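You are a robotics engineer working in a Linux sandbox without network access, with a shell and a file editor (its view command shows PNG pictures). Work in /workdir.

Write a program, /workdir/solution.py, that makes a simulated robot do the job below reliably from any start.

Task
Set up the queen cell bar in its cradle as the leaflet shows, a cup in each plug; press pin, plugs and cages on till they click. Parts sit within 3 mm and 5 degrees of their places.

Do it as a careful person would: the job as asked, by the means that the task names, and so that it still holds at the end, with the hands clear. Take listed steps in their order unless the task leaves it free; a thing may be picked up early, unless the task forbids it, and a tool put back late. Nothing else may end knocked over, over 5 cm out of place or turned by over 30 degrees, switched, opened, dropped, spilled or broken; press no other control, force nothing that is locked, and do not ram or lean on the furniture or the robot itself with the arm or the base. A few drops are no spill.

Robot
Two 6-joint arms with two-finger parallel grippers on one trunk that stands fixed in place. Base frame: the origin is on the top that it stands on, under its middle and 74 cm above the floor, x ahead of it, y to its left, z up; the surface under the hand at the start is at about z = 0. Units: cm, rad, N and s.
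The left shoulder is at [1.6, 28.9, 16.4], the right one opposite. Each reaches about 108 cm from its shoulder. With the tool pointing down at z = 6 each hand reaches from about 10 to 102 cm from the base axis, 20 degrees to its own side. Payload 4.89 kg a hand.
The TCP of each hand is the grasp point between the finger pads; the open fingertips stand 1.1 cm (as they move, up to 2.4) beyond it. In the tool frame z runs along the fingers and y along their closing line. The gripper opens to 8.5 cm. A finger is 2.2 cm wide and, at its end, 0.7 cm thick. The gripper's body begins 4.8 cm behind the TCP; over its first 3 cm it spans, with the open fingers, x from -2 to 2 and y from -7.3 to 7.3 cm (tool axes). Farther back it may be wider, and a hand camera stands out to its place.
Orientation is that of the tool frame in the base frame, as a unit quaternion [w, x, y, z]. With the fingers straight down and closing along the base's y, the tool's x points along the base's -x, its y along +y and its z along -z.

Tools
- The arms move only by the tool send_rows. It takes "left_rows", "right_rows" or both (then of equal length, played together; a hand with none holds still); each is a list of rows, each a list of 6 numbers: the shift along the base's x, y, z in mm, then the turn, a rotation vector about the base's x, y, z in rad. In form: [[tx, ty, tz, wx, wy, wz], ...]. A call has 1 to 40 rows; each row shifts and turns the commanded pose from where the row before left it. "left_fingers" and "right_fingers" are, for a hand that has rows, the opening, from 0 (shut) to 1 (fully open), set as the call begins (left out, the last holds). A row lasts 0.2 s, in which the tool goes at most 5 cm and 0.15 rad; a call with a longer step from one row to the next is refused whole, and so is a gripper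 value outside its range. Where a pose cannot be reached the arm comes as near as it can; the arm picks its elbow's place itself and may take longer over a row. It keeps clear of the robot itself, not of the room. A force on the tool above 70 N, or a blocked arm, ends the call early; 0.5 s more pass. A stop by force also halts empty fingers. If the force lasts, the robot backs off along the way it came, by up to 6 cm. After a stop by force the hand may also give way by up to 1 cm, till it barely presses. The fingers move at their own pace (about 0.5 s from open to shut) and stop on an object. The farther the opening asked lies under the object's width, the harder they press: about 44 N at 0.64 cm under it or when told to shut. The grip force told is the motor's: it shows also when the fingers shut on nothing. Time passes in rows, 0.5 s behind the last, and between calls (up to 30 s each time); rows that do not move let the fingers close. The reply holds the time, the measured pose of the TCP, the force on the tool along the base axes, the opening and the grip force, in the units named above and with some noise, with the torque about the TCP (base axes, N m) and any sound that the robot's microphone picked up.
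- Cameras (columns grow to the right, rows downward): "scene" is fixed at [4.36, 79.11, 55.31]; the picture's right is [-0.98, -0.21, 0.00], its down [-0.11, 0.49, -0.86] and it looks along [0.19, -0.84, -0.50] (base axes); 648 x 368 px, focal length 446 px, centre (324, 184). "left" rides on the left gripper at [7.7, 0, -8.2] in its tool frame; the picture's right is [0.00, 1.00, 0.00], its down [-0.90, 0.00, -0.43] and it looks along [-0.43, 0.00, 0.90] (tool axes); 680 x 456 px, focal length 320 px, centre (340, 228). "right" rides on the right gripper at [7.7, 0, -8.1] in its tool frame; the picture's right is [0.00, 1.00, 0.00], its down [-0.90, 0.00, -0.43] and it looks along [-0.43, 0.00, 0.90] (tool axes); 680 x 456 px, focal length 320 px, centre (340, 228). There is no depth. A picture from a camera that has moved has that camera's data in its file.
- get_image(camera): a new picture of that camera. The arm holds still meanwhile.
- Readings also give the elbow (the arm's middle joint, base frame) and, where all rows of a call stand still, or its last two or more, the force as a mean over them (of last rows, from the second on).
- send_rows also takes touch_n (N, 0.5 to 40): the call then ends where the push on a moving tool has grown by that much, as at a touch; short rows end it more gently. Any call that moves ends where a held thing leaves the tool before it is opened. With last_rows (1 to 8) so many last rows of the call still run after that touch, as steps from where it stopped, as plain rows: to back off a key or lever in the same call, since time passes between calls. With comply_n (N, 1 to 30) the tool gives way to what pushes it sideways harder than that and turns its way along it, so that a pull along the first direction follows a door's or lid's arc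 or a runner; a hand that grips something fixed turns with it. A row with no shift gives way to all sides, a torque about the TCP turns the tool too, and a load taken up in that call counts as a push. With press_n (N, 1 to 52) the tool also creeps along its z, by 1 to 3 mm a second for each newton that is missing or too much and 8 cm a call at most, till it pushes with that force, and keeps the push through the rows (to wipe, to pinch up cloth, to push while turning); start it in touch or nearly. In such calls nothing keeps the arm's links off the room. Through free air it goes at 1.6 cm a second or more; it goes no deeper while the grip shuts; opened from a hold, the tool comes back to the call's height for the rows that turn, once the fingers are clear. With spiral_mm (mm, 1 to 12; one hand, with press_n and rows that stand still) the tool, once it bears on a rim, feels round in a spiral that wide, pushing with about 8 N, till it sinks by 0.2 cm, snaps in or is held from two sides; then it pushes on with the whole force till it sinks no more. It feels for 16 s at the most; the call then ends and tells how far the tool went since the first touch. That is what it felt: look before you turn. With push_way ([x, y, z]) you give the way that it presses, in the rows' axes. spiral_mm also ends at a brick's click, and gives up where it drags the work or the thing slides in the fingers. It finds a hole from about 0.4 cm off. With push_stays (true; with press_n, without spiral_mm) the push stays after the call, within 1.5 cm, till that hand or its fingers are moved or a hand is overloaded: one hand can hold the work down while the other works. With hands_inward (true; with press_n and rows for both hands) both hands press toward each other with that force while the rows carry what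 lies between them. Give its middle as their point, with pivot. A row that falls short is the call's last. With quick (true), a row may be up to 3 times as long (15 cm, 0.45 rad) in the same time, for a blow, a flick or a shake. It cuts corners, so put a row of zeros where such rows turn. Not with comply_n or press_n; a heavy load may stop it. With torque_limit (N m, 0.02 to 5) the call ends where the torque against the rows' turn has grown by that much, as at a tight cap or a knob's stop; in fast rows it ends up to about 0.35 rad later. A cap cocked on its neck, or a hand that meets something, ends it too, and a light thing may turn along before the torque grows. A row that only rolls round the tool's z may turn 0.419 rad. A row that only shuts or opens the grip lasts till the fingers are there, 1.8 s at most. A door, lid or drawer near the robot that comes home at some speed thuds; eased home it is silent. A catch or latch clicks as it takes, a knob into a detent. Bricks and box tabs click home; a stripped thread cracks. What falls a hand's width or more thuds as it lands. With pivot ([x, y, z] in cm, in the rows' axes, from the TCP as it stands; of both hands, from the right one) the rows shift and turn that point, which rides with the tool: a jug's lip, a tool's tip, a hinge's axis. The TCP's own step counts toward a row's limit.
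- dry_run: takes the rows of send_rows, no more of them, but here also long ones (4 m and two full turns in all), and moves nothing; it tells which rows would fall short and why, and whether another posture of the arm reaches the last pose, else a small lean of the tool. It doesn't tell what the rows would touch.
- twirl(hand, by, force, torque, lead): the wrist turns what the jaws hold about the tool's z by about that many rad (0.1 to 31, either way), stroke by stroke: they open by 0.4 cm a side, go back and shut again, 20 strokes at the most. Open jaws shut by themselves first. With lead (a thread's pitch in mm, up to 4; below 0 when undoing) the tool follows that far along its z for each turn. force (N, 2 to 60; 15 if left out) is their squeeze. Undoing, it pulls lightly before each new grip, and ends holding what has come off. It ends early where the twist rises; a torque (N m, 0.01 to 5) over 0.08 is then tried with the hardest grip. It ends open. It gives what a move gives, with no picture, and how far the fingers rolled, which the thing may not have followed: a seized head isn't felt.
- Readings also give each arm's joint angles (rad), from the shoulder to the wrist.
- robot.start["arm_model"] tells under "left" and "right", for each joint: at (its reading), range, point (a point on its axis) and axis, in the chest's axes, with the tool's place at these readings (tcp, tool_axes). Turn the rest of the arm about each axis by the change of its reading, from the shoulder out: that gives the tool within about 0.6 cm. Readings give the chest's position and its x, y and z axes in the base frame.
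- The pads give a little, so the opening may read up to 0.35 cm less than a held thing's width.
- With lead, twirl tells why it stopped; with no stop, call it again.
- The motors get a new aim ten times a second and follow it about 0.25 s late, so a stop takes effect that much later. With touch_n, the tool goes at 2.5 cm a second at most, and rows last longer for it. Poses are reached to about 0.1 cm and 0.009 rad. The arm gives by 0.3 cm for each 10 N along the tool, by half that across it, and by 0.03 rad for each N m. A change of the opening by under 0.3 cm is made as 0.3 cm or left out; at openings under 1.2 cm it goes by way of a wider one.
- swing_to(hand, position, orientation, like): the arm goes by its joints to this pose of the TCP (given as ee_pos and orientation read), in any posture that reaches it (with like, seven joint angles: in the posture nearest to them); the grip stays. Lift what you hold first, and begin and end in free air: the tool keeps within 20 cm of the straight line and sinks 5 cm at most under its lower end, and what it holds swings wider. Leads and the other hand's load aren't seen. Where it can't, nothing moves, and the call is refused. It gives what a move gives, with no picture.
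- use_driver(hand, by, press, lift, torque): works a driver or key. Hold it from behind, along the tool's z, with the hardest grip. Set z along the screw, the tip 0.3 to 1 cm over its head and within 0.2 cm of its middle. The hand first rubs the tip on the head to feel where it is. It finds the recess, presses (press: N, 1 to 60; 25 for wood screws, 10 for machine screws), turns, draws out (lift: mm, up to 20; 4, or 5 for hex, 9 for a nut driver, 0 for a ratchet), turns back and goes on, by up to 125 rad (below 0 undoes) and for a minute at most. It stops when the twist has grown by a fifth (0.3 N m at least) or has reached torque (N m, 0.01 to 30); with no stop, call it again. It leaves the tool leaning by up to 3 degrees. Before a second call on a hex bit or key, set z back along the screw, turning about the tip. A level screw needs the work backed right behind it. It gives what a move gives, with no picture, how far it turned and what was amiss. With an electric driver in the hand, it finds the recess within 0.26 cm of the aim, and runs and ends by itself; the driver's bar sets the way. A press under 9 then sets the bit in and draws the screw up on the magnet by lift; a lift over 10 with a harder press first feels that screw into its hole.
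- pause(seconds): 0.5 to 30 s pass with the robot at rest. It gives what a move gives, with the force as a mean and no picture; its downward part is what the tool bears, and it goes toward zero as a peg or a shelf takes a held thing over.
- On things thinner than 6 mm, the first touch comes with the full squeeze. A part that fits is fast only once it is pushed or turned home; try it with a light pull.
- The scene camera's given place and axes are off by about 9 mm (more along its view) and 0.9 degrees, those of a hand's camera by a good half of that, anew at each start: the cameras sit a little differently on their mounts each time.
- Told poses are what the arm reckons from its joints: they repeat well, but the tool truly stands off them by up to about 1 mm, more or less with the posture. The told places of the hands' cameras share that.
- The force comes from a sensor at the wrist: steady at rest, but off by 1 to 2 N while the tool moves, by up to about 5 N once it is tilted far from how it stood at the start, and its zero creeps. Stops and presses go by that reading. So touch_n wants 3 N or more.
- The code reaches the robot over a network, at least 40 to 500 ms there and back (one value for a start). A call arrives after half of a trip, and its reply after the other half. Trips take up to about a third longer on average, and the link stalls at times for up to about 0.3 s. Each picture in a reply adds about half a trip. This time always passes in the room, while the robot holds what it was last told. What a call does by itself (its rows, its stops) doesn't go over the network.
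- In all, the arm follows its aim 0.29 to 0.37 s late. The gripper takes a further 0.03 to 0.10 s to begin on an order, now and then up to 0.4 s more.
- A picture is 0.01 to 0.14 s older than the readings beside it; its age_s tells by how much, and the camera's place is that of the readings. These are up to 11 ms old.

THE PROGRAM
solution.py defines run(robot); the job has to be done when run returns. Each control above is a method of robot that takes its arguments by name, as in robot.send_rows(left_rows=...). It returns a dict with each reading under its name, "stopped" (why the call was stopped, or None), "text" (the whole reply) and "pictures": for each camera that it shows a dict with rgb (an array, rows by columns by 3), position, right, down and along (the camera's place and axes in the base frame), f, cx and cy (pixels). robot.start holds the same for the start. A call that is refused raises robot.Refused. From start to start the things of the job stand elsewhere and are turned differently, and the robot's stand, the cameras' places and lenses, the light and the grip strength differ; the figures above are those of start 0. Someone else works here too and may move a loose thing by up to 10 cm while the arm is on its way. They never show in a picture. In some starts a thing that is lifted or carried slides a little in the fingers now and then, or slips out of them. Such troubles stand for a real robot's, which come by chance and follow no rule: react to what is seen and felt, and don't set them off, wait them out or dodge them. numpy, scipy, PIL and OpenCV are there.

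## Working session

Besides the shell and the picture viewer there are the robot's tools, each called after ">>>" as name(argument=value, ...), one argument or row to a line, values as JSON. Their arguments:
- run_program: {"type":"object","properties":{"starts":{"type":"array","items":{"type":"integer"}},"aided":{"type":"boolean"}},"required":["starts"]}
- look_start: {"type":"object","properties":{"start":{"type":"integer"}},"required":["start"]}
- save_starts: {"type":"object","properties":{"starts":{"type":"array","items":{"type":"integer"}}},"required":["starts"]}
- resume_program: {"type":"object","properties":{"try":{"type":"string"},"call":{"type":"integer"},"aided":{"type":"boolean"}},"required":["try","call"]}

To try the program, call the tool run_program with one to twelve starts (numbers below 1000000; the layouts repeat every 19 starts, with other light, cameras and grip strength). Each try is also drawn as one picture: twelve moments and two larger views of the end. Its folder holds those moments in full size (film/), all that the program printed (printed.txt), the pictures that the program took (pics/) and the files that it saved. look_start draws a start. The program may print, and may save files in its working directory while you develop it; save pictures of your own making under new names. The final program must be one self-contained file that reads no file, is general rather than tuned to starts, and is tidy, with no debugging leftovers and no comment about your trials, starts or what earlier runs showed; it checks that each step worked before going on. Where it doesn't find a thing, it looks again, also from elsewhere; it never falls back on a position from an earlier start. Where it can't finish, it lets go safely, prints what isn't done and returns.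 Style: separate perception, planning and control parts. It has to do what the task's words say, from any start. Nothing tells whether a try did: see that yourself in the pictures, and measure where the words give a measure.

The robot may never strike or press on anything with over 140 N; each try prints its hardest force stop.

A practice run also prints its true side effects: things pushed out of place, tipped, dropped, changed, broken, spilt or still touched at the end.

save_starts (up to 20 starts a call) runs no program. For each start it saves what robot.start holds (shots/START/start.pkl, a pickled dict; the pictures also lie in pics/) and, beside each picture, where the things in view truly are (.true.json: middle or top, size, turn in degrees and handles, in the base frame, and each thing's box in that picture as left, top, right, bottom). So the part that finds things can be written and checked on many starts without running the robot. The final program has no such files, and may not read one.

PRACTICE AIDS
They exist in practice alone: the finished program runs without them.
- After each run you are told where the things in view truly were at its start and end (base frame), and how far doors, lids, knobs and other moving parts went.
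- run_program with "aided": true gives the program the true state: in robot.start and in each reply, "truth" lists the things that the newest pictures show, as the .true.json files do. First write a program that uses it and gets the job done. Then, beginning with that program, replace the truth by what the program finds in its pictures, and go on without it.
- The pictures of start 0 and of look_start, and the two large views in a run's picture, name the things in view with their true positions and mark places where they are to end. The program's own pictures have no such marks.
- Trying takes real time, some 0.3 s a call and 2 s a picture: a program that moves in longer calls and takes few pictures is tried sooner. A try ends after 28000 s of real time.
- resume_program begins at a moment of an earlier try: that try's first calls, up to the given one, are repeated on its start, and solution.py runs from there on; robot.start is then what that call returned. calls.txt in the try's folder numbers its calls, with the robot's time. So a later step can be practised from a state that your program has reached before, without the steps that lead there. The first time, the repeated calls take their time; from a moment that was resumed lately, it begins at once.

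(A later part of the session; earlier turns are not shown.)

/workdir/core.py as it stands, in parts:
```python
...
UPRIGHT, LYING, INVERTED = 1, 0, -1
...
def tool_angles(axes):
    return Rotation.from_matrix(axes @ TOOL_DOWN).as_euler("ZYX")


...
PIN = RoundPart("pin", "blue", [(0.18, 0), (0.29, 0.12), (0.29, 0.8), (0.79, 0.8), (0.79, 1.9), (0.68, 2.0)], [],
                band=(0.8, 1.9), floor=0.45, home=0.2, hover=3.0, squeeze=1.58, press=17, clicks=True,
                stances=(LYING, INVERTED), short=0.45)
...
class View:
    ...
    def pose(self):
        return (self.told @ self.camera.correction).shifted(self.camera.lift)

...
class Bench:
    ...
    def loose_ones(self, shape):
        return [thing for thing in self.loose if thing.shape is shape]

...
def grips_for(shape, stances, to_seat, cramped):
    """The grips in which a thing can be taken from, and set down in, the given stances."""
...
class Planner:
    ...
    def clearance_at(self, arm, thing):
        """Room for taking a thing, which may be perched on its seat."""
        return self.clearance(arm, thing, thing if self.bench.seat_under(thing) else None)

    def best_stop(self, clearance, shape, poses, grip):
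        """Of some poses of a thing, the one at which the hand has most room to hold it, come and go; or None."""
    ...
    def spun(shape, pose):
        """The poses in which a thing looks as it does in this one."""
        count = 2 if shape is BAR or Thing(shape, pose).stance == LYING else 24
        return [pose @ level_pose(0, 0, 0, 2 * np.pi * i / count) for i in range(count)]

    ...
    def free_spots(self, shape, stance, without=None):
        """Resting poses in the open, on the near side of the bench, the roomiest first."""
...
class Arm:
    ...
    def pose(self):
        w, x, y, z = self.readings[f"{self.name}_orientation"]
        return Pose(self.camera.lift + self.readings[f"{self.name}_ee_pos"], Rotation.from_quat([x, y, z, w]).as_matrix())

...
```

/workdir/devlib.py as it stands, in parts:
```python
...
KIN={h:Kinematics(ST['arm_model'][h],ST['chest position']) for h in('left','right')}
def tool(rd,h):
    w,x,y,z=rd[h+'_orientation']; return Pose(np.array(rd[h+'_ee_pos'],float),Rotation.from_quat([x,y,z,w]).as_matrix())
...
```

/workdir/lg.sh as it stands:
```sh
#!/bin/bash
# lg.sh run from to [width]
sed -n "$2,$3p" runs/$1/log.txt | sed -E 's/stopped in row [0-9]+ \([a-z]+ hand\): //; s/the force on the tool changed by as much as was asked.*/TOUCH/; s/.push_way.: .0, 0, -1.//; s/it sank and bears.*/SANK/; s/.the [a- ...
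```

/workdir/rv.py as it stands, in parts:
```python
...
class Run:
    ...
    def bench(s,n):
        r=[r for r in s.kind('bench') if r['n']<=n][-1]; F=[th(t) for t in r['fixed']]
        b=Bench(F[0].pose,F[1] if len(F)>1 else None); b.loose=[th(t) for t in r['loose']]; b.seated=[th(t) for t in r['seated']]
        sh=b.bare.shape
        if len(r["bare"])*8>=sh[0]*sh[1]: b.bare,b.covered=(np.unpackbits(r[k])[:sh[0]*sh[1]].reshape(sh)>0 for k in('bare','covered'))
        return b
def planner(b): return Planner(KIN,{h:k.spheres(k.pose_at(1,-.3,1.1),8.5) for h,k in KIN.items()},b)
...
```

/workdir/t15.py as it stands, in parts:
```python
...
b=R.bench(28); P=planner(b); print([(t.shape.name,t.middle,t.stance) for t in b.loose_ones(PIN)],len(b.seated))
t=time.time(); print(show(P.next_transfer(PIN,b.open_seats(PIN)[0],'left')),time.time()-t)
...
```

>>> run_program(
  starts=[0,4,5,14,21,22,32,33],
  aided=true,
)

```text
start 0: the program ran to its end; ended at 823 s after 303 calls; force stops 0; side effects: none; picture: runs/025_start0/film.png
truly, at the start (base frame, cm): cell bar middle [21.9, -23.5, 0.9], turned 77.0 degrees; cell cup middle [48.3, 0.6, 0.9], turned -151.0 degrees; cell cup middle [47.1, 9.3, 0.9], turned 25.0 degrees; cell cup middle [20.2, 26.3, 0.9], turned -109.0 degrees; cell cup middle [29.5, 31.5, 0.9], turned 136.0 degrees; cup plug middle [17.1, 4.7, 1.1], turned 133.0 degrees; queen cage middle [51.1, -25.8, 1.5], turned -92.0 degrees; cup plug middle [29.3, 35.8, 1.1], turned -63.0 degrees; queen cage middle [32.6, -23.8, 1.5], turned -165.0 degrees; cup plug middle [15.9, 31.4, 1.1], turned 176.0 degrees; queen cage middle [58.0, -29.9, 1.5], turned -69.0 degrees; cup plug middle [43.4, 16.0, 1.1], turned -178.0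 degrees; queen cage middle [27.4, -46.1, 1.5], turned -34.0 degrees; year pin middle [41.7, -35.8, 0.8], turned -63.0 degrees; leaflet middle [65.7, -0.8, 13.3], turned -85.0 degrees
truly, at the end (base frame, cm): 
INJECT drop bar [31.6 -8.7  5.2]
While seating a bar: the arm was held up on its way.
INJECT drop pin [ 35.  -27.6   6.8]
While seating a pin: the arm was held up on its way.
While seating a pin: no hand has room to take it.
While seating a pin: no hand has room to take it.
While seating a pin: no hand has room to take it.
While seating a pin: no hand has room to take it.
While seating a pin: no hand has room to take it.
While seating a pin: no hand has room to take it.
While seating a pin: no hand has room to take it.
While seating a pin: no hand has room to take it.
While seating a pin: no hand has room to take it.
While seating a pin: no hand has room to take it.
While seating a pin: no hand has room to take it.
While seating a pin: no hand has room to take it.
Stopped: a pin could not be seated.  Not seated: 1 x pin, 4 x plug, 4 x cup, 4 x cage.

start 4: the program ran to its end; ended at 529 s after 245 calls; force stops 0; side effects: none; picture: runs/025_start4/film.png
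truly, at the start (base frame, cm): cell bar middle [22.6, -12.1, 0.9], turned 62.0 degrees; cell cup middle [55.7, 19.1, 0.9], turned 100.0 degrees; cup plug middle [24.7, 5.6, 1.1], turned -41.0 degrees; queen cage middle [44.3, -16.1, 1.5], turned 60.0 degrees; cup plug middle [30.2, 9.2, 1.1], turned 129.0 degrees; queen cage middle [31.1, -44.3, 1.5], turned 159.0 degrees; cup plug middle [38.0, 25.7, 1.1], turned 116.0 degrees; queen cage middle [43.1, -28.8, 1.5], turned 12.0 degrees; cup plug middle [23.4, 15.5, 1.1], turned -111.0 degrees; queen cage middle [45.5, -38.7, 1.5], turned 172.0 degrees; year pin middle [24.9, -32.8, 0.8], turned -72.0 degrees; leaflet middle [63.9, -19.5, 13.3], turned -96.0 degrees; top bar middle [49.9, 50.5, 0.9], turned -90.0 degrees; top bar middle [44.6, 50.5, 0.9], turned -90.0 degrees; top bar middle [39.3, 50.5, 0.9], turned -90.0 degrees; bottom bar middle [34.0, 51.0, 0.5], turned -90.0 degrees
truly, at the end (base frame, cm): 
INJECT drop bar [ 37.6 -10.    6.1]
While seating a bar: the arm was held up on its way.
INJECT drop pin [ 30.4 -22.4   9.3]
While seating a pin: the arm was held up on its way.
While seating a pin: no hand has room to take it.
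While seating a pin: no hand has room to take it.
While seating a pin: no hand has room to take it.
While seating a pin: no hand has room to take it.
While seating a pin: no hand has room to take it.
While seating a pin: no hand has room to take it.
While seating a pin: no hand has room to take it.
While seating a pin: no hand has room to take it.
While seating a pin: no hand has room to take it.
While seating a pin: no hand has room to take it.
While seating a pin: no hand has room to take it.
While seating a pin: no hand has room to take it.
Stopped: a pin could not be seated.  Not seated: 1 x pin, 4 x plug, 4 x cup, 4 x cage.

start 5: the program ran to its end; ended at 1250 s after 687 calls; force stops 0; side effects: none; picture: runs/025_start5/film.png
truly, at the start (base frame, cm): cell bar middle [23.5, 5.4, 0.9], turned 79.0 degrees; cell cup middle [41.5, 5.1, 0.9], turned -69.0 degrees; cell cup middle [13.8, 21.1, 0.9], turned 59.0 degrees; cell cup middle [15.7, 27.4, 0.9], turned 10.0 degrees; cell cup middle [17.4, 16.1, 0.9], turned -94.0 degrees; cup plug middle [43.6, 31.0, 1.1], turned 52.0 degrees; queen cage middle [31.8, -34.2, 1.5], turned -110.0 degrees; cup plug middle [26.2, 31.0, 1.1], turned -150.0 degrees; queen cage middle [19.8, -17.3, 1.5], turned -5.0 degrees; cup plug middle [47.2, 22.5, 1.1], turned -116.0 degrees; queen cage middle [8.4, -6.7, 1.5], turned 84.0 degrees; cup plug middle [14.9, 3.6, 1.1], turned 111.0 degrees; queen cage middle [38.2, -25.1, 1.5], turned 18.0 degrees; year pin middle [18.1, -28.7, 0.8], turned 107.0 degrees; leaflet middle [57.6, -3.1, 13.3], turned -98.0 degrees
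truly, at the end (base frame, cm): cell bar middle [32.5, -5.0, 3.5], turned 90.0 degrees; cell cup middle [32.5, -14.5, 6.2], turned -88.0 degrees; cell cup middle [32.6, -1.5, 6.2], turned 28.0 degrees; cell cup middle [32.5, -8.5, 6.2], turned -124.0 degrees; cup plug middle [32.5, -14.5, 4.8], turned 51.0 degrees; queen cage middle [32.5, 4.5, 7.2], turned 59.0 degrees; cup plug middle [32.5, 4.5, 4.8], turned -90.0 degrees; queen cage middle [32.5, -14.5, 7.2], turned -46.0 degrees; queen cage middle [32.5, -1.5, 7.2], turned 28.0 degrees; cup plug middle [32.5, -8.5, 4.8], turned 126.0 degrees; queen cage middle [32.5, -8.5, 7.2], turned 61.0 degrees; year pin middle [32.5, -5.0, 3.8], turned -78.0 degrees
INJECT drop bar [32.5 -5.   6.1]
While seating a bar: the arm was held up on its way.
INJECT drop pin [21.9 -6.2 10.8]
While seating a pin: the arm was held up on its way.
INJECT drop plug [41.4  7.7  5.6]
While seating a plug: the arm was held up on its way.
INJECT drop cup [ 32.5 -14.4   9.1]
While seating a cup: the arm was held up on its way.
The cell bar is set up.

start 14: the program ran to its end; ended at 650 s after 287 calls; force stops 1, the hardest at 90 N; side effects: none; picture: runs/025_start14/film.png
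truly, at the start (base frame, cm): cell bar middle [18.7, -0.7, 0.9], turned -119.0 degrees; cell cup middle [18.1, 22.1, 0.9], turned -82.0 degrees; cell cup middle [42.0, 14.9, 0.9], turned 114.0 degrees; cup plug middle [45.4, 39.0, 1.1], turned 158.0 degrees; queen cage middle [41.5, -21.7, 1.5], turned 102.0 degrees; cup plug middle [32.6, 21.4, 1.1], turned -91.0 degrees; cup plug middle [27.1, 24.6, 1.1], turned -15.0 degrees; queen cage middle [46.2, -10.2, 1.5], turned -134.0 degrees; cup plug middle [10.3, 27.5, 1.1], turned 170.0 degrees; queen cage middle [42.5, -34.7, 1.5], turned -177.0 degrees; year pin middle [24.9, -22.6, 0.8], turned 170.0 degrees; leaflet middle [62.5, -9.4, 13.3], turned -91.0 degrees
truly, at the end (base frame, cm): cell bar middle [32.5, -5.0, 3.5], turned -90.0 degrees; cell cup middle [43.0, 8.6, 0.9], turned -72.0 degrees; cell cup middle [18.1, 22.1, 0.9], turned -82.0 degrees; cell cup middle [42.0, 14.9, 0.9], turned 114.0 degrees; cell cup middle [40.1, -12.6, 0.9], turned 21.0 degrees; cup plug middle [45.4, 39.0, 1.1], turned 158.0 degrees; queen cage middle [41.5, -21.7, 1.5], turned 102.0 degrees; cup plug middle [32.6, 21.4, 1.1], turned -91.0 degrees; queen cage middle [27.0, -47.5, 1.5], turned -106.0 degrees; cup plug middle [27.1, 24.6, 1.1], turned -15.0 degrees; queen cage middle [46.2, -10.2, 1.5], turned -134.0 degrees; cup plug middle [10.3, 27.5, 1.1], turned 170.0 degrees; queen cage middle [42.5, -34.7, 1.5], turned -177.0 degrees; year pin middle [20.6, 11.9, 1.0], turned 31.0 degrees
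INJECT drop bar [32.5 -5.   6.1]
While seating a bar: the arm was held up on its way.
INJECT drop pin [32.1 -6.8 10. ]
While seating a pin: the arm was held up on its way.
While seating a pin: the left arm was held up on its way.
While seating a pin: no hand has room to take it.
While seating a pin: no hand has room to take it.
While seating a pin: no hand has room to take it.
While seating a pin: no hand has room to take it.
While seating a pin: no hand has room to take it.
While seating a pin: no hand has room to take it.
While seating a pin: no hand has room to take it.
While seating a pin: no hand has room to take it.
While seating a pin: no hand has room to take it.
While seating a pin: no hand has room to take it.
Stopped: a pin could not be seated.  Not seated: 1 x pin, 4 x plug, 4 x cup, 4 x cage.

start 21: the program ran to its end; ended at 977 s after 614 calls; force stops 0; side effects: none; picture: runs/025_start21/film.png
truly, at the start (base frame, cm): cell bar middle [29.5, -9.6, 0.9], turned -96.0 degrees; cell cup middle [35.2, 27.3, 0.9], turned 179.0 degrees; cell cup middle [50.7, 26.0, 0.9], turned 65.0 degrees; cup plug middle [26.0, 16.7, 1.1], turned 78.0 degrees; queen cage middle [23.8, -30.8, 1.5], turned 42.0 degrees; cup plug middle [25.6, 21.7, 1.1], turned -88.0 degrees; queen cage middle [18.8, -12.6, 1.5], turned 46.0 degrees; cup plug middle [20.6, -2.3, 1.1], turned 69.0 degrees; queen cage middle [22.8, -45.7, 1.5], turned -70.0 degrees; cup plug middle [45.3, 29.2, 1.1], turned -167.0 degrees; queen cage middle [43.0, -4.2, 1.5], turned 94.0 degrees; year pin middle [37.3, -39.1, 0.8], turned -56.0 degrees; leaflet middle [65.4, -2.3, 13.3], turned -91.0 degrees
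truly, at the end (base frame, cm): cell bar middle [37.5, -5.0, 3.5], turned -90.0 degrees; cup plug middle [37.5, -8.5, 4.8], turned 32.0 degrees; queen cage middle [37.5, -8.5, 7.2], turned 47.0 degrees; cup plug middle [37.5, -14.5, 4.8], turned -164.0 degrees; queen cage middle [37.5, -14.5, 7.2], turned -178.0 degrees; cup plug middle [37.5, -1.5, 4.8], turned 53.0 degrees; queen cage middle [37.5, 4.5, 7.2], turned -85.0 degrees; cup plug middle [37.5, 4.5, 4.8], turned 164.0 degrees; queen cage middle [37.5, -1.5, 7.2], turned 45.0 degrees; year pin middle [37.5, -5.0, 3.8], turned -92.0 degrees
INJECT drop plug [ 37.3 -14.5   7.8]
While seating a plug: the arm was held up on its way.
While seating a plug: it is not where it was seen.
While seating a plug: it is not where it was seen.
While seating a plug: it is not where it was seen.
While seating a plug: it lies otherwise than planned for.
While seating a cup: the right arm has no free way.
While seating a cup: the right arm has no free way.
INJECT drop cup [29.1 -2.7  7.2]
While seating a cup: the arm was held up on its way.
INJECT drop cage [40.1  1.1 15.4]
While seating a cage: the arm was held up on its way.
The cell bar is set up.

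start 22: the program ran to its end; ended at 1438 s after 854 calls; force stops 0; side effects: none; picture: runs/025_start22/film.png
truly, at the start (base frame, cm): cell bar middle [43.5, -24.4, 0.9], turned -90.0 degrees; cell cup middle [42.9, 27.3, 0.9], turned 112.0 degrees; cup plug middle [2.7, 12.4, 1.1], turned 78.0 degrees; queen cage middle [33.0, -30.6, 1.5], turned 57.0 degrees; cup plug middle [52.0, 37.5, 1.1], turned -162.0 degrees; queen cage middle [10.4, -10.6, 1.5], turned -150.0 degrees; cup plug middle [29.2, 25.5, 1.1], turned 119.0 degrees; cup plug middle [43.9, -3.6, 1.1], turned 8.0 degrees; queen cage middle [19.3, -25.8, 1.5], turned 83.0 degrees; leaflet middle [58.5, -8.9, 13.3], turned -87.0 degrees
truly, at the end (base frame, cm): cell bar middle [32.5, -5.0, 3.5], turned -90.0 degrees; cell cup middle [32.5, -14.5, 6.2], turned 97.0 degrees; cell cup middle [32.5, -8.5, 6.2], turned 167.0 degrees; cell cup middle [32.5, -1.5, 6.2], turned 105.0 degrees; cell cup middle [32.5, 4.5, 6.2], turned -50.0 degrees; cup plug middle [32.5, -1.5, 4.8], turned 109.0 degrees; queen cage middle [32.5, 4.5, 7.2], turned -150.0 degrees; cup plug middle [32.5, 4.5, 4.8], turned -140.0 degrees; queen cage middle [32.5, -1.5, 7.2], turned 58.0 degrees; cup plug middle [32.5, -8.5, 4.8], turned 134.0 degrees; queen cage middle [32.5, -8.5, 7.2], turned 91.0 degrees; cup plug middle [32.5, -14.5, 4.8], turned -21.0 degrees; queen cage middle [32.5, -14.5, 7.2], turned 45.0 degrees; year pin middle [32.5, -5.0, 3.8], turned 75.0 degrees
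INJECT drop bar [34.4 -8.2  5.7]
While seating a bar: the arm was held up on its way.
While seating a bar: the right arm was held up on its way.
INJECT drop plug [37.4  8.3  6.9]
While seating a plug: the arm was held up on its way.
While seating a plug: it is not where it was seen.
While seating a plug: it is not where it was seen.
While seating a plug: the left arm was held up on its way.
While seating a plug: it is not where it was seen.
While seating a plug: it is not where it was seen.
INJECT drop cup [32.6 -8.4  9.2]
While seating a cup: the arm was held up on its way.
INJECT drop cage [32.7 -9.7 19.7]
While seating a cage: the arm was held up on its way.
The cell bar is set up.

start 32: the program ran to its end; ended at 4368 s after 2804 calls; force stops 0; side effects: none; picture: runs/025_start32/film.png
truly, at the start (base frame, cm): cell bar middle [12.6, -24.2, 0.9], turned -148.0 degrees; cup plug middle [24.5, 19.7, 1.1], turned 65.0 degrees; queen cage middle [42.6, -49.2, 1.5], turned -167.0 degrees; cup plug middle [62.9, 18.4, 1.1], turned 103.0 degrees; queen cage middle [35.6, -35.2, 1.5], turned 161.0 degrees; cup plug middle [46.8, 19.5, 1.1], turned 45.0 degrees; queen cage middle [39.6, -41.0, 1.5], turned -177.0 degrees; cup plug middle [18.4, 0.5, 1.1], turned 151.0 degrees; queen cage middle [53.6, -54.0, 1.5], turned -3.0 degrees; year pin middle [44.7, -21.7, 0.8], turned -85.0 degrees; leaflet middle [58.6, -15.8, 13.3], turned -88.0 degrees
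truly, at the end (base frame, cm): cell bar middle [37.5, -10.0, 3.5], turned -90.0 degrees; cell cup middle [37.5, -13.5, 6.2], turned 71.0 degrees; cell cup middle [26.0, 12.0, 0.9], turned 4.0 degrees; cell cup middle [37.6, -19.5, 6.2], turned -7.0 degrees; cup plug middle [37.5, -13.5, 4.8], turned 81.0 degrees; queen cage middle [42.6, -49.2, 1.5], turned -167.0 degrees; cup plug middle [37.5, -0.5, 4.8], turned 58.0 degrees; queen cage middle [35.6, -35.2, 1.5], turned 161.0 degrees; cup plug middle [37.5, -19.5, 4.8], turned 28.0 degrees; queen cage middle [39.6, -41.0, 1.5], turned -177.0 degrees; cup plug middle [37.6, -6.5, 4.9], turned 9.0 degrees; queen cage middle [53.6, -54.0, 1.5], turned -3.0 degrees; year pin middle [37.5, -10.0, 3.8], turned 56.0 degrees
While seating a pin: it left the fingers.
INJECT drop plug [28.  -3.   5.9]
While seating a plug: the arm was held up on its way.
INJECT drop cup [35.1 13.7  9.1]
While seating a cup: the arm was held up on its way.
While seating a cup: it did not find its seat.
While seating a cup: it did not find its seat.
While seating a cup: it did not find its seat.
While seating a cup: it did not find its seat.
While seating a cup: it did not find its seat.
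While seating a cup: it did not find its seat.
While seating a cup: it did not find its seat.
While seating a cup: it did not find its seat.
Stopped: a cup could not be seated.  Not seated: 2 x cup, 4 x cage.

start 33: the program ran to its end; ended at 422 s after 179 calls; force stops 0; side effects: none; picture: runs/025_start33/film.png
truly, at the start (base frame, cm): cell bar middle [18.7, -0.7, 0.9], turned -119.0 degrees; cell cup middle [18.1, 22.1, 0.9], turned -82.0 degrees; cell cup middle [42.0, 14.9, 0.9], turned 114.0 degrees; cell cup middle [40.1, -12.6, 0.9], turned 21.0 degrees; cup plug middle [45.4, 39.0, 1.1], turned 158.0 degrees; queen cage middle [41.5, -21.7, 1.5], turned 102.0 degrees; cup plug middle [32.6, 21.4, 1.1], turned -91.0 degrees; queen cage middle [27.0, -47.5, 1.5], turned -106.0 degrees; cup plug middle [27.1, 24.6, 1.1], turned -15.0 degrees; queen cage middle [46.2, -10.2, 1.5], turned -134.0 degrees; cup plug middle [10.3, 27.5, 1.1], turned 170.0 degrees; queen cage middle [42.5, -34.7, 1.5], turned -177.0 degrees; year pin middle [24.9, -22.6, 0.8], turned 170.0 degrees; leaflet middle [62.5, -9.4, 13.3], turned -91.0 degrees
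truly, at the end (base frame, cm): cell bar middle [32.5, -5.0, 3.5], turned -90.0 degrees; cell cup middle [18.1, 22.1, 0.9], turned -82.0 degrees; cell cup middle [42.0, 14.9, 0.9], turned 114.0 degrees; cell cup middle [40.1, -12.6, 0.9], turned 21.0 degrees; cup plug middle [45.4, 39.0, 1.1], turned 158.0 degrees; queen cage middle [41.5, -21.7, 1.5], turned 102.0 degrees; cup plug middle [32.6, 21.4, 1.1], turned -91.0 degrees; queen cage middle [27.0, -47.5, 1.5], turned -106.0 degrees; cup plug middle [27.1, 24.6, 1.1], turned -15.0 degrees; queen cage middle [46.2, -10.2, 1.5], turned -134.0 degrees; cup plug middle [10.3, 27.5, 1.1], turned 170.0 degrees; queen cage middle [42.5, -34.7, 1.5], turned -177.0 degrees; year pin middle [23.1, -12.1, 1.0], turned 101.0 degrees
INJECT drop pin [ 31.3 -10.7   9.5]
While seating a pin: the arm was held up on its way.
While seating a pin: no hand has room to take it.
While seating a pin: no hand has room to take it.
While seating a pin: no hand has room to take it.
While seating a pin: no hand has room to take it.
While seating a pin: no hand has room to take it.
While seating a pin: no hand has room to take it.
While seating a pin: no hand has room to take it.
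While seating a pin: no hand has room to take it.
While seating a pin: no hand has room to take it.
While seating a pin: no hand has room to take it.
While seating a pin: no hand has room to take it.
While seating a pin: no hand has room to take it.
While seating a pin: no hand has room to take it.
While seating a pin: no hand has room to take it.
Stopped: a pin could not be seated.  Not seated: 1 x pin, 4 x plug, 4 x cup, 4 x cage.
```

```bash
cd /workdir; for s in 0 4 14 33; do echo == $s; grep -vE "^    send" runs/025_start$s/log.txt | sed -n 4,34p | cut -c1-230; done
```

```text
== 0
PLAN t=107.8 bar seat [37.47  0.06  2.6 ] loose 1/14 0.1s left seat at [ 21.85 -23.44   0.5 ] st 1 m=3.62 g=-0.00 w=2.5 pick [-103.    0.] 1.69 o=3.8 place [-90.   0.] 1.93 o=3.8
  locate_resting #20 bar off [ 0.04  0.01  0.   -0.    0.   -0.  ] sup 0.70 ev 29.53 st 1 0.1s err [-0.01  0.07  0.  ] true [21.9, -23.5, 0.9] yaw 77.0 tilt 0 
SETBACK 147.0 #20 the arm was held up on its way
FALLEN bar [35.56 -2.84  5.78] #20
  find_anyhow bar [21, 22, 23] 9s [27.62 -8.22  1.3 ] axis [-0.  0. -1.] err [0.02 0.08 0.  ] true [27.6, -8.3, 0.9] yaw 86.0 tilt 180
  search_round bar [35.56 -2.84  5.78] 1 5 -> True #23 ['[27.62 -8.22  1.3 ] st -1 err [0.02 0.08 0.  ] true [27.6, -8.3, 0.9] yaw 86.0 tilt 180']
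  righting bar [27.62 -8.22  1.3 ] [-0.  0. -1.] 2s right m=2.43 to [ 24.29 -15.71   2.06] [-0.57 -0.57 -0.59]
PLAN t=170.9 bar seat [37.47  0.06  2.6 ] loose 1/13 1.6s right RELOC at [27.62 -8.22  1.3 ] st -1 m=2.43 g=-0.00 w=2.5 pick [86.  0.] 1.93 o=3.8 place [-45.   0.] 0.50 o=3.1
  locate_resting #24 bar off [-0.01  0.08  0.    0.   -0.   -0.  ] sup 0.85 ev 21.13 st -1 0.1s err [0.02 0.16 0.  ] true [27.6, -8.3, 0.9] yaw 86.0 tilt 180 
  locate_held #25 bar off [-0.05  0.07  0.    0.    0.    0.  ] sup 0.85 ev 16.75 st 0 0.1s err [ 0.15 -0.03  0.04] true [23.6, -16.2, 4.5] yaw -45.0 tilt 126 GUESS err [ 0.1  -0.08  0.06] 
  find_anyhow bar [26, 27, 28] 7s [ 24.75 -14.99   1.25] axis [-0.71 -0.7   0.  ] err [-0.04  0.03 -0.05] true [24.5, -15.3, 1.3] yaw -45.0 tilt 90
  search_round bar [ 24.29 -15.71   2.06] 1 5 -> True #28 ['[ 24.75 -14.99   1.25] st 0 err [-0.04  0.03 -0.05] true [24.5, -15.3, 1.3] yaw -45.0 tilt 90']
  righting bar [ 24.75 -14.99   1.25] [-0.71 -0.7   0.  ] 0s left m=3.69 to [ 30.   -27.64   0.9 ] [ 0.   -0.72  0.69]
PLAN t=242.7 bar seat [37.47  0.06  2.6 ] loose 1/14 0.4s left RELOC at [ 24.75 -14.99   1.25] st 0 m=3.69 g=-0.00 w=1.0 pick [-45.   0.] 1.95 o=2.3 place [0. 0.] 1.74 o=2.3
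  locate_resting #29 bar off [-0.01  0.03  0.   -0.   -0.   -0.  ] sup 0.72 ev 22.12 st 0 0.1s err [-0.04  0.06 -0.05] true [24.5, -15.3, 1.3] yaw -45.0 tilt 90 
  locate_held #30 bar off [-0.14  0.01  0.    0.   -0.    0.  ] sup 0.62 ev 11.40 st 0 0.1s err [-0.06  0.15  0.09] true [30.0, -28.3, 4.5] yaw 0.0 tilt 46 GUESS err [-0.06  0.05 -0.  ] 
  find_anyhow bar [31, 32, 33] 15s [ 30.1  -27.08   0.5 ] axis [0. 0. 1.] err [ 0.    0.02 -0.  ] true [30.1, -27.1, 0.9] yaw 0.0 tilt 0
  search_round bar [ 30.   -27.64   0.9 ] 1 5 -> True #33 ['[ 30.1  -27.08   0.5 ] st 1 err [ 0.    0.02 -0.  ] true [30.1, -27.1, 0.9] yaw 0.0 tilt 0']
PLAN t=310.8 bar seat [37.47  0.06  2.6 ] loose 1/14 0.1s right seat at [ 30.1  -27.08   0.5 ] st 1 m=3.87 g=-0.00 w=2.5 pick [-0.  0.] 1.95 o=3.8 place [90.  0.] 1.93 o=3.8
  locate_resting #34 bar off [-0.05  0.03 -0.   -0.    0.    0.  ] sup 0.75 ev 35.68 st 1 0.1s err [-0.05  0.05 -0.  ] true [30.1, -27.1, 0.9] yaw 0.0 tilt 0 
  locate_held #35 bar off [-0.05  0.03  0.    0.   -0.    0.  ] sup 0.66 ev 19.60 st 1 0.1s err [-0.03 -0.03  0.02] true [37.5, 0.1, 6.5] yaw 90.0 tilt 0 GUESS err [-0.   -0.03 -0.03] 
  press_home bar ok=True h=-0.01 clicked=False lateral [ 0.06 -0.05]
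  bar seen [36, 37, 38] off [-0.04 -0.04 -0.02 -0.01  0.    0.  ] sup 0.80 in=True rise 0.00 err [ 0.01  0.02 -0.02] true [37.5, 0.0, 3.5] yaw 90.0 tilt 0
  bar seen [39, 40, 41] off [-0.05 -0.03 -0.01 -0.01  0.    0.  ] sup 0.78 in=True rise 0.02 err [ 0.    0.01 -0.01] true [37.5, 0.0, 3.5] yaw 90.0 tilt 0
check_bar True #41
check_cups 0 #41
PLAN t=433.1 pin seat [37.47  0.06  2.8 ] loose 1/13 15.6s right RELOC at [ 41.74 -35.79   0.79] st 0 m=2.33 g=-1.05 w=2.0 pick [26.  0.] 1.44 o=3.3 place [-0.  0.] 1.94 o=3.3
  locate_resting #42 pin off [ 0.  0. -0.  0.  0. -0.] sup 0.73 ev 2.62 st 0 0.1s err [-0.03  0.07 -0.01] true [41.7, -35.8, 0.8] yaw -63.0 tilt 90 
  locate_resting #42 pin off [-0.33  0.69 -0.   -0.   -0.   -0.  ] sup 0.47 ev 0.40 st 0 0.1s err [-0.36  0.76 -0.01] true [41.7, -35.8, 0.8] yaw -63.0 tilt 90 
SETBACK 478.5 #42 the arm was held up on its way
FALLEN pin [ 30.68 -22.22   6.74] #42
== 4
  putting_aside cage [ 44.26 -16.29   1.5 ] [ 0.47  0.89 -0.  ] 5s right m=3.15 to [13.45 -6.55  1.5 ] [0.71 0.71 0.  ]
  locate_resting #19 cage off [ 0. -0. -0.  0. -0.  0.] sup 0.63 ev 2.77 st 0 0.1s err [-0.04 -0.17  0.  ] true [44.3, -16.1, 1.5] yaw 60.0 tilt 91 
  locate_resting #19 cage off [ 0.02  0.08 -0.   -0.    0.    0.01] sup 0.57 ev -0.90 st 0 0.1s err [-0.02 -0.09  0.  ] true [44.3, -16.1, 1.5] yaw 60.0 tilt 91 
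  locate_held #20 cage off [ 0.01 -0.04 -0.   -0.    0.03 -0.  ] sup 0.57 ev 1.42 st 0 0.1s err [-0.15 -0.16  0.05] true [16.2, -3.9, 4.5] yaw 99.0 tilt 91 GUESS err [-0.18 -0.13  0.05] 
PLAN t=123.4 bar seat [ 37.52 -10.04   2.6 ] loose 1/14 0.1s right seat at [ 22.68 -12.13   0.5 ] st 1 m=3.86 g=-0.00 w=2.5 pick [62.  0.] 1.94 o=3.8 place [90.  0.] 1.91 o=3.8
  locate_resting #22 bar off [-0.03  0.02  0.   -0.   -0.    0.  ] sup 0.72 ev 30.76 st 1 0.1s err [ 0.05 -0.01  0.  ] true [22.6, -12.1, 0.9] yaw 62.0 tilt 0 
SETBACK 141.1 #22 the arm was held up on its way
FALLEN bar [ 37.55 -10.     6.12] #22
  find_anyhow bar [23, 24, 25] 8s [ 37.53 -10.07   3.03] axis [-0.  0.  1.] err [ 0.03 -0.07 -0.07] true [37.5, -10.0, 3.5] yaw 90.0 tilt 0
  search_round bar [ 37.55 -10.     6.12] 1 5 -> True #25 ['[ 37.53 -10.07   3.03] st 1 err [ 0.03 -0.07 -0.07] true [37.5, -10.0, 3.5] yaw 90.0 tilt 0']
PLAN t=159.7 bar seat [ 37.52 -10.04   2.6 ] loose 1/14 0.1s right seat at [ 37.53 -10.07   3.03] st 1 m=3.65 g=-0.00 w=2.5 pick [-90.  -0.] 1.82 o=3.8 place [-90.   0.] 1.82 o=3.8
  locate_resting #26 bar off [-0.03 -0.01  0.   -0.    0.   -0.  ] sup 0.70 ev 29.23 st 1 0.1s err [ 0.   -0.08 -0.07] true [37.5, -10.0, 3.5] yaw 90.0 tilt 0 
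  locate_held #27 bar off [-0.11 -0.01 -0.   -0.   -0.   -0.  ] sup 0.57 ev 12.52 st 1 0.1s err [-0.03 -0.03  0.06] true [37.6, -10.0, 6.5] yaw 90.0 tilt 1 GUESS err [-0.02 -0.03 -0.05] 
  press_home bar ok=True h=-0.09 clicked=False lateral [-0.02 -0.04]
  bar seen [28, 29, 30] off [-0.04 -0.02 -0.06  0.    0.    0.  ] sup 0.77 in=True rise -0.04 err [ 0.04 -0.07 -0.06] true [37.5, -10.0, 3.5] yaw 90.0 tilt 0
  bar seen [31, 32, 33] off [-0.05 -0.   -0.03 -0.    0.    0.  ] sup 0.78 in=True rise -0.02 err [ 0.02 -0.09 -0.03] true [37.5, -10.0, 3.5] yaw 90.0 tilt 0
check_bar True #33
check_cups 0 #33
PLAN t=232.8 pin seat [ 37.52 -10.04   2.8 ] loose 1/13 0.5s right seat at [ 24.94 -32.91   0.79] st 0 m=1.86 g=-1.06 w=1.58 pick [-72. -35.] 1.48 o=2.9 place [-90.  55.] 1.44 o=2.9
  locate_resting #34 pin off [ 0. -0.  0.  0.  0.  0.] sup 0.69 ev 2.36 st 0 0.1s err [ 0.05 -0.13 -0.01] true [24.9, -32.8, 0.8] yaw -72.0 tilt 90 
  locate_resting #34 pin off [-0.21  0.64 -0.    0.    0.    0.  ] sup 0.48 ev 0.44 st 0 0.1s err [-0.17  0.52 -0.01] true [24.9, -32.8, 0.8] yaw -72.0 tilt 90 
SETBACK 257.4 #34 the arm was held up on its way
FALLEN pin [ 32.37 -18.86   9.4 ] #34
  search_round pin [ 32.37 -18.86   9.4 ] 1 5 -> True #35 ['[ 30.15 -18.38   1.  ] st -1 err [ 0.05 -0.08  0.  ] true [30.1, -18.3, 1.0] yaw 95.0 tilt 180']
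  bar seen [36, 37, 38] off [-0.03 -0.   -0.02  0.01  0.    0.  ] sup 0.77 in=True rise 0.00 err [ 0.03 -0.07 -0.02] true [37.5, -10.0, 3.5] yaw 90.0 tilt 0
check_bar True #38
check_cups 0 #38
  putting_aside pin [ 30.15 -18.38   1.  ] [-0. -0. -1.] 1s right m=3.89 to [ 24. -10.   2.] [ 0.  0. -1.]
  clearing pin [ 30.15 -18.38   1.  ] [-0. -0. -1.] 1s right m=3.89 to [ 24. -10.   2.] [ 0.  0. -1.]
PLAN t=278.9 pin seat [ 37.52 -10.04   2.8 ] loose 1/13 16.2s right RELOC at [ 30.15 -18.38   1.  ] st -1 m=3.89 g=-0.01 w=1.58 pick [15.  0.] 1.95 o=2.9 place [45. -0.] 1.95 o=2.9
  locate_resting #39 pin off [-0.  0.  0.  0. -0. -0.] sup 0.69 ev 2.52 st -1 0.1s err [ 0.04 -0.07  0.  ] true [30.1, -18.3, 1.0] yaw 95.0 tilt 180 
== 14
PLAN t=96.1 bar seat [32.49 -5.    2.6 ] loose 1/14 0.1s left seat at [18.69 -0.74  0.5 ] st 1 m=3.85 g=-0.00 w=2.5 pick [-119.    0.] 1.91 o=3.8 place [-90.   0.] 1.93 o=3.8
  locate_resting #20 bar off [-0.02  0.01  0.   -0.    0.   -0.  ] sup 0.74 ev 32.87 st 1 0.1s err [-0.03 -0.03  0.  ] true [18.7, -0.7, 0.9] yaw -119.0 tilt 0 
SETBACK 136.5 #20 the arm was held up on its way
FALLEN bar [32.5  -5.    6.11] #20
  find_anyhow bar [21, 22, 23] 7s [32.5  -5.    3.97] axis [-0.01  0.    1.  ] err [-0.   -0.   -0.03] true [32.5, -5.0, 4.4] yaw -92.0 tilt 0
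  search_round bar [32.5  -5.    6.11] 1 5 -> True #23 ['[32.5  -5.    3.97] st 1 err [-0.   -0.   -0.03] true [32.5, -5.0, 4.4] yaw -92.0 tilt 0']
PLAN t=157.9 bar seat [32.49 -5.    2.6 ] loose 1/14 0.1s left seat at [32.5  -5.    3.97] st 1 m=3.56 g=-0.00 w=2.5 pick [89.  0.] 1.78 o=3.8 place [90.  0.] 1.78 o=3.8
  locate_resting #24 bar off [-0.    0.02  0.    0.    0.   -0.  ] sup 0.74 ev 33.05 st 1 0.1s err [-0.    0.01 -0.03] true [32.5, -5.0, 4.4] yaw -92.0 tilt 0 
  locate_held #25 bar off [-0.02  0.08 -0.    0.    0.   -0.  ] sup 0.65 ev 17.49 st 1 0.1s err [0.04 0.07 0.03] true [32.4, -5.1, 6.5] yaw -90.0 tilt 0 GUESS err [0.12 0.07 0.01] 
  press_home bar ok=True h=-0.04 clicked=False lateral [0.04 0.05]
  bar seen [26, 27, 28] off [ 0.02  0.   -0.04 -0.01 -0.   -0.  ] sup 0.80 in=True rise -0.02 err [-0.01  0.02 -0.04] true [32.5, -5.0, 3.5] yaw -90.0 tilt 0
  bar seen [29, 30, 31] off [ 0.02  0.01 -0.02 -0.01 -0.   -0.  ] sup 0.80 in=True rise 0.00 err [-0.02  0.02 -0.02] true [32.5, -5.0, 3.5] yaw -90.0 tilt 0
check_bar True #31
check_cups 0 #31
PLAN t=237.3 pin seat [32.49 -5.    2.8 ] loose 1/13 0.6s left seat at [ 24.9  -22.66   0.79] st 0 m=1.22 g=-0.79 w=1.58 pick [171. -25.] 1.07 o=2.9 place [-75.  65.] 0.94 o=2.9
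  locate_resting #32 pin off [-0.  0. -0. -0. -0.  0.] sup 0.81 ev 3.54 st 0 0.1s err [-0.01 -0.02 -0.01] true [24.9, -22.6, 0.8] yaw 170.0 tilt 90 
  locate_resting #32 pin off [ 0.68 -0.12 -0.    0.    0.    0.  ] sup 0.58 ev 1.37 st 0 0.1s err [ 0.67 -0.15 -0.01] true [24.9, -22.6, 0.8] yaw 170.0 tilt 90 
SETBACK 268.5 #32 the arm was held up on its way
FALLEN pin [32.38 -5.07 10.23] #32
  search_round pin [32.38 -5.07 10.23] 1 5 -> True #33 ['[37.61 -8.63  0.79] st 0 err [ 0.01 -0.03 -0.01] true [37.6, -8.6, 0.8] yaw -127.0 tilt 90']
  bar seen [34, 35, 36] off [ 0.02 -0.   -0.07 -0.01 -0.   -0.  ] sup 0.79 in=True rise -0.05 err [-0.01  0.02 -0.07] true [32.5, -5.0, 3.5] yaw -90.0 tilt 0
check_bar True #36
check_cups 0 #36
PLAN t=286.3 pin seat [32.49 -5.    2.8 ] loose 1/13 14.9s left RELOC at [37.66 -8.64  0.79] st 0 m=1.23 g=-0.83 w=1.58 pick [143.  15.] 0.13 o=2.2 place [-90.  15.] 1.93 o=2.9
  locate_resting #37 pin off [-0.01  0.    0.    0.    0.   -0.  ] sup 0.77 ev 3.53 st 0 0.1s err [ 0.02  0.01 -0.01] true [37.6, -8.6, 0.8] yaw -127.0 tilt 90 
  locate_resting #37 pin off [-0.59  0.43  0.    0.    0.    0.02] sup 0.58 ev 1.37 st 0 0.1s err [-0.56  0.44 -0.01] true [37.6, -8.6, 0.8] yaw -127.0 tilt 90 
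SETBACK 329.1 #37 the left arm was held up on its way
  locate_held #38 pin off [-0.06  0.    0.    0.    0.05  0.  ] sup 0.23 ev -1.95 st 0 0.1s err [ 0.05 -0.01 -0.53] true [20.0, 12.0, 4.3] yaw 25.0 tilt 159 GUESS err [ 0.02  0.02 -0.5 ] 
  bar seen [40, 41, 42] off [-0.03  0.31 -0.12  0.15 -0.    0.  ] sup 0.24 in=True rise 0.07 err [ 4.14 -0.33  0.68] true [28.1, -4.7, 2.7] yaw -109.0 tilt 17
  bar seen [40, 41, 42, 43] off [ 0.09  0.35 -0.6   0.36 -0.    0.  ] sup 0.28 in=False rise -0.21 err [ 4.18 -0.21  0.18] true [28.1, -4.7, 2.7] yaw -109.0 tilt 17
  bar seen [40, 41, 42, 43, 44] off [ 0.09  0.24 -0.48  0.21 -0.01  0.  ] sup 0.25 in=True rise -0.16 err [ 4.24 -0.22  0.31] true [28.1, -4.7, 2.7] yaw -109.0 tilt 17
== 33
PLAN t=79.3 bar seat [32.49 -5.    2.6 ] loose 1/14 0.1s left seat at [18.65 -0.69  0.5 ] st 1 m=3.85 g=-0.00 w=2.5 pick [-119.    0.] 1.91 o=3.8 place [-90.   0.] 1.93 o=3.8
  locate_resting #20 bar off [ 0.02 -0.   -0.    0.   -0.   -0.  ] sup 0.78 ev 37.11 st 1 0.1s err [-0.03  0.   -0.  ] true [18.7, -0.7, 0.9] yaw -119.0 tilt 0 
  locate_held #21 bar off [-0.06 -0.07  0.   -0.   -0.    0.  ] sup 0.64 ev 16.47 st 1 0.1s err [-0.04  0.02  0.05] true [32.5, -4.9, 6.5] yaw -90.0 tilt 0 GUESS err [ 0.03  0.02 -0.01] 
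  press_home bar ok=True h=-0.01 clicked=False lateral [0.01 0.05]
  bar seen [22, 23, 24] off [-0.    0.01 -0.04 -0.01 -0.   -0.  ] sup 0.85 in=True rise -0.02 err [-0.03 -0.   -0.04] true [32.5, -5.0, 3.5] yaw -90.0 tilt 0
PLAN t=133.3 pin seat [32.49 -5.    2.8 ] loose 1/13 0.7s left seat at [ 24.81 -22.62   0.79] st 0 m=1.27 g=-0.79 w=1.58 pick [171. -25.] 1.12 o=2.9 place [-75.  65.] 0.94 o=2.9
  locate_resting #25 pin off [ 0. -0.  0. -0. -0.  0.] sup 0.76 ev 3.07 st 0 0.1s err [ 0.02 -0.03 -0.01] true [24.9, -22.6, 0.8] yaw 170.0 tilt 90 
  locate_resting #25 pin off [ 0.68 -0.13 -0.    0.    0.    0.  ] sup 0.55 ev 1.12 st 0 0.1s err [ 0.7  -0.16 -0.01] true [24.9, -22.6, 0.8] yaw 170.0 tilt 90 
SETBACK 161.1 #25 the arm was held up on its way
FALLEN pin [31.78 -8.73  9.73] #25
  search_round pin [31.78 -8.73  9.73] 1 5 -> True #26 ['[ 23.1  -12.09   1.  ] st -1 err [0.   0.01 0.  ] true [23.1, -12.1, 1.0] yaw 101.0 tilt 180']
  bar seen [27, 28, 29] off [-0.01  0.01 -0.02 -0.01 -0.   -0.  ] sup 0.86 in=True rise -0.01 err [-0.02 -0.01 -0.02] true [32.5, -5.0, 3.5] yaw -90.0 tilt 0
check_bar True #29
check_cups 0 #29
  clearing pin [ 23.1  -12.08   1.  ] [-0. -0. -1.] 0s None
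PLAN t=174.8 pin seat [32.49 -5.    2.8 ] loose 1/13 16.2s None
  search_round pin [ 23.1  -12.08   1.  ] 1 5 -> True #30 ['[ 23.11 -12.1    1.  ] st -1 err [ 0.01 -0.    0.  ] true [23.1, -12.1, 1.0] yaw 101.0 tilt 180']
SETBACK 194.1 #30 no hand has room to take it
  clearing pin [ 23.11 -12.1    1.  ] [-0. -0. -1.] 0s None
PLAN t=194.1 pin seat [32.49 -5.    2.8 ] loose 1/13 16.2s None
  search_round pin [ 23.11 -12.1    1.  ] 1 5 -> True #31 ['[ 23.12 -12.1    1.  ] st -1 err [ 0.02 -0.    0.  ] true [23.1, -12.1, 1.0] yaw 101.0 tilt 180']
SETBACK 211.6 #31 no hand has room to take it
  clearing pin [ 23.12 -12.1    1.  ] [-0. -0. -1.] 0s None
PLAN t=211.6 pin seat [32.49 -5.    2.8 ] loose 1/13 16.1s None
  search_round pin [ 23.12 -12.1    1.  ] 1 5 -> True #32 ['[ 23.11 -12.11   1.  ] st -1 err [ 0.01 -0.01  0.  ] true [23.1, -12.1, 1.0] yaw 101.0 tilt 180']
SETBACK 229.1 #32 no hand has room to take it
  clearing pin [ 23.11 -12.11   1.  ] [-0. -0. -1.] 0s None
PLAN t=229.1 pin seat [32.49 -5.    2.8 ] loose 1/13 16.5s None
  search_round pin [ 23.11 -12.11   1.  ] 1 5 -> True #33 ['[ 23.11 -12.11   1.  ] st -1 err [ 0.01 -0.01  0.  ] true [23.1, -12.1, 1.0] yaw 101.0 tilt 180']
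SETBACK 246.8 #33 no hand has room to take it
  clearing pin [ 23.11 -12.11   1.  ] [-0. -0. -1.] 0s None
```

```bash
cd /workdir; n=$(grep -n "locate_resting #37" runs/025_start14/log.txt | head -1 | cut -d: -f1); ./lg.sh 025_start14 $((n-3)) $((n+32)) 260; grep -n "" runs/025_start14/calls.txt | sed -n '/ 3[12][0-9]\./p' | cut -c1-200 | head -30
```

```text
check_cups 0 #36
PLAN t=286.3 pin seat [32.49 -5.    2.8 ] loose 1/13 14.9s RELOC at [37.66 -8.64  0.79] st 0 m=1.23 g=-0.83 w=1.58 pick [143.  15.] 0.13 o=2.2 place [-90.  15.] 1.93 o=2.9
 304.6 left_fingers: 0.25 -> [29.11, -2.6, 18.41] F [-0.1, -0.5, 0.0] w 2.17 0.1  
  locate_resting #37 pin off [-0.01  0.    0.    0.    0.   -0.  ] sup 0.77 ev 3.53 st 0 0.1s err [ 0.02  0.01 -0.01] true [37.6, -8.6, 0.8] yaw -127.0 tilt 90 
  locate_resting #37 pin off [-0.59  0.43  0.    0.    0.    0.02] sup 0.58 ev 1.37 st 0 0.1s err [-0.56  0.44 -0.01] true [37.6, -8.6, 0.8] yaw -127.0 tilt 90 
 316.4 touch_n: 6 -> [37.75, -8.8, 3.7] F [-0.1, -0.2, 0.2] w 2.17 0.1  
 321.4 touch_n: 5 -> [37.97, -8.9, 2.64] F [0.0, -0.6, -0.1] w 2.17 0.0  
 322.8 touch_n: 5 -> [37.97, -8.9, 2.65] F [0.0, -0.5, 0.3] w 2.17 0.1  
 324.6 left_fingers: 0.0 -> [37.97, -8.9, 2.64] F [-0.1, -0.4, 0.2] w 1.57 36.8  
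 329.1  -> [32.59, -2.88, 7.52] F [0.1, -0.3, -0.1] w 1.57 37.1  the force on the tool passed its limit at 90 N (the readings are from after the 
SETBACK 329.1 #37 the arm was held up on its way
  locate_held #38 pin off [-0.06  0.    0.    0.    0.05  0.  ] sup 0.23 ev -1.95 st 0 0.1s err [ 0.05 -0.01 -0.53] true [20.0, 12.0, 4.3] yaw 25.0 tilt 159 GUESS err [ 0.02  0.02 -0.5 ] 
 343.3 touch_n: 3 -> [19.7, 12.28, 2.63] F [0.4, -0.2, 0.9] w 1.57 37.1  TOUCH
 345.1 left_fingers: 0.33 -> [19.7, 12.28, 2.63] F [0.4, 0.0, 0.2] w 2.87 0.1  
 353.1 left_fingers: 1.0 -> [35.16, -9.66, 17.94] F [0.7, -0.2, -0.2] w 8.5 0.1  
  bar seen [40, 41, 42] off [-0.03  0.31 -0.12  0.15 -0.    0.  ] sup 0.24 in=True rise 0.07 err [ 4.14 -0.33  0.68] true [28.1, -4.7, 2.7] yaw -109.0 tilt 17
  bar seen [40, 41, 42, 43] off [ 0.09  0.35 -0.6   0.36 -0.    0.  ] sup 0.28 in=False rise -0.21 err [ 4.18 -0.21  0.18] true [28.1, -4.7, 2.7] yaw -109.0 tilt 17
  bar seen [40, 41, 42, 43, 44] off [ 0.09  0.24 -0.48  0.21 -0.01  0.  ] sup 0.25 in=True rise -0.16 err [ 4.24 -0.22  0.31] true [28.1, -4.7, 2.7] yaw -109.0 tilt 17
  find_anyhow bar [45, 46, 47] 9s [28.25 -4.72  2.26] axis [-0.29 -0.    0.96] err [ 0.04 -0.02 -0.06] true [28.1, -4.7, 2.7] yaw -109.0 tilt 17
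  search_round bar [32.49 -5.    3.1 ] 1 5 -> True #47 [[28.25 -4.72  2.26] st 1 err [ 0.04 -0.02 -0.06] true [28.1, -4.7, 2.7] yaw -109.0 tilt 17]
check_bar False #47
check_cups 0 #47
PLAN t=395.8 bar seat [32.49 -5.    2.6 ] loose 1/14 0.1s seat at [28.25 -4.72  2.26] st 1 m=3.21 g=-0.28 w=2.5 pick [-109.    6.] 1.81 o=3.8 place [-90.   0.] 1.68 o=3.8
 408.0 left_fingers: 0.44 -> [26.48, -0.9, 21.62] F [0.1, -0.4, -0.8] w 3.85 0.1  
 413.4 left_fingers: 0.44 -> [24.74, -8.0, 9.7] F [0.3, -0.1, 0.0] w 3.85 0.0  
  locate_resting #48 bar off [-0.06  0.01  0.   -0.    0.   -0.  ] sup 0.74 ev 27.22 st 1 0.1s err [-0.02 -0.   -0.06] true [28.1, -4.7, 2.7] yaw -109.0 tilt 17 
 416.1 left_fingers: 0.44 -> [24.74, -8.0, 9.7] F [-0.1, -0.3, 0.2] w 3.85 0.1  
 420.0 touch_n: 6 -> [26.14, -8.09, 4.82] F [-0.2, -0.8, -0.4] w 3.85 0.2  
 426.4 touch_n: 5 -> [26.42, -7.96, 3.76] F [0.3, -0.4, -0.5] w 3.85 0.1  
 427.8 touch_n: 5 -> [26.53, -8.06, 3.77] F [0.0, 0.0, -0.5] w 3.85 0.1  
 430.3 left_fingers: 0.21 -> [26.53, -8.06, 3.85] F [-0.3, -0.6, -0.9] w 2.48 36.3  
  locate_held #49 bar off [-0.03  0.04  0.   -0.    0.    0.  ] sup 0.63 ev 15.84 st 1 0.1s err [0.   0.   0.02] true [32.5, -5.0, 6.5] yaw -90.0 tilt 1 GUESS err [-0.03  0.   -0.02] 
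 439.9 touch_n: 4 -> [32.57, -8.56, 6.29] F [0.2, -0.6, 0.0] w 2.48 36.0  
 442.9 touch_n: 4 -> [32.53, -8.57, 5.11] F [0.1, -0.5, 1.0] w 2.48 35.8  TOUCH
  press_home bar ok=True h=0.01 clicked=False lateral [-0.04 -0.02]
 444.8 left_fingers: 0.44 -> [32.52, -8.56, 5.11] F [0.1, -0.3, 0.2] w 3.81 0.0  
171:171 311.1 s send_rows
172:172 311.5 s get_image
173:173 313.8 s send_rows
174:174 316.4 s send_rows
175:175 317.8 s send_rows
176:176 319.2 s send_rows
177:177 321.4 s send_rows
178:178 322.8 s send_rows
179:179 324.6 s send_rows
180:180 326.2 s send_rows
181:181 326.6 s dry_run
182:182 329.1 s send_rows
183:183 329.6 s dry_run
```

```bash
cd /workdir; python - <<'E'
from rv import *
R=Run('025_start33'); b=R.bench(30); P=planner(b); t=b.loose_ones(PIN)[0]; print(t.pose.p,t.pose.R)
G=grips_for(PIN,(INVERTED,LYING),False,False); print(len(G))
for g in G: print(np.degrees(tool_angles(g.tool.R)).round(),g.tool.p,round(g.merit,2))
spots=P.free_spots(PIN,LYING,t); print(len(spots))
for arm in KIN:
    c=P.clearance_at(arm,t)
    for g in G:
        s=P.best_stop(c,PIN,P.spun(PIN,t.pose),g); s2=P.best_stop(c,PIN,[q for p in spots for q in P.spun(PIN,p)],g)
        print(arm,s and round(s.merit,2),s2 and round(s2.merit,2))
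E
```

```text
[ 23.112 -12.101   2.   ] [[ 1.  0. -0.]
 [ 0. -1. -0.]
 [-0.  0. -1.]]
4
[180. -15. 180.] [-1.006  0.    -0.697] -0.87
[180. -75. 180.] [-1.907  0.     0.184] -0.63
[180.  75. 180.] [1.907 0.    0.184] -0.63
[180.  15. 180.] [ 1.006  0.    -0.697] -0.87
24
left 1.95 None
left None 1.95
left None 1.95
left 1.95 None
right 1.95 None
right None 1.95
right None 1.95
right 1.94 None
```

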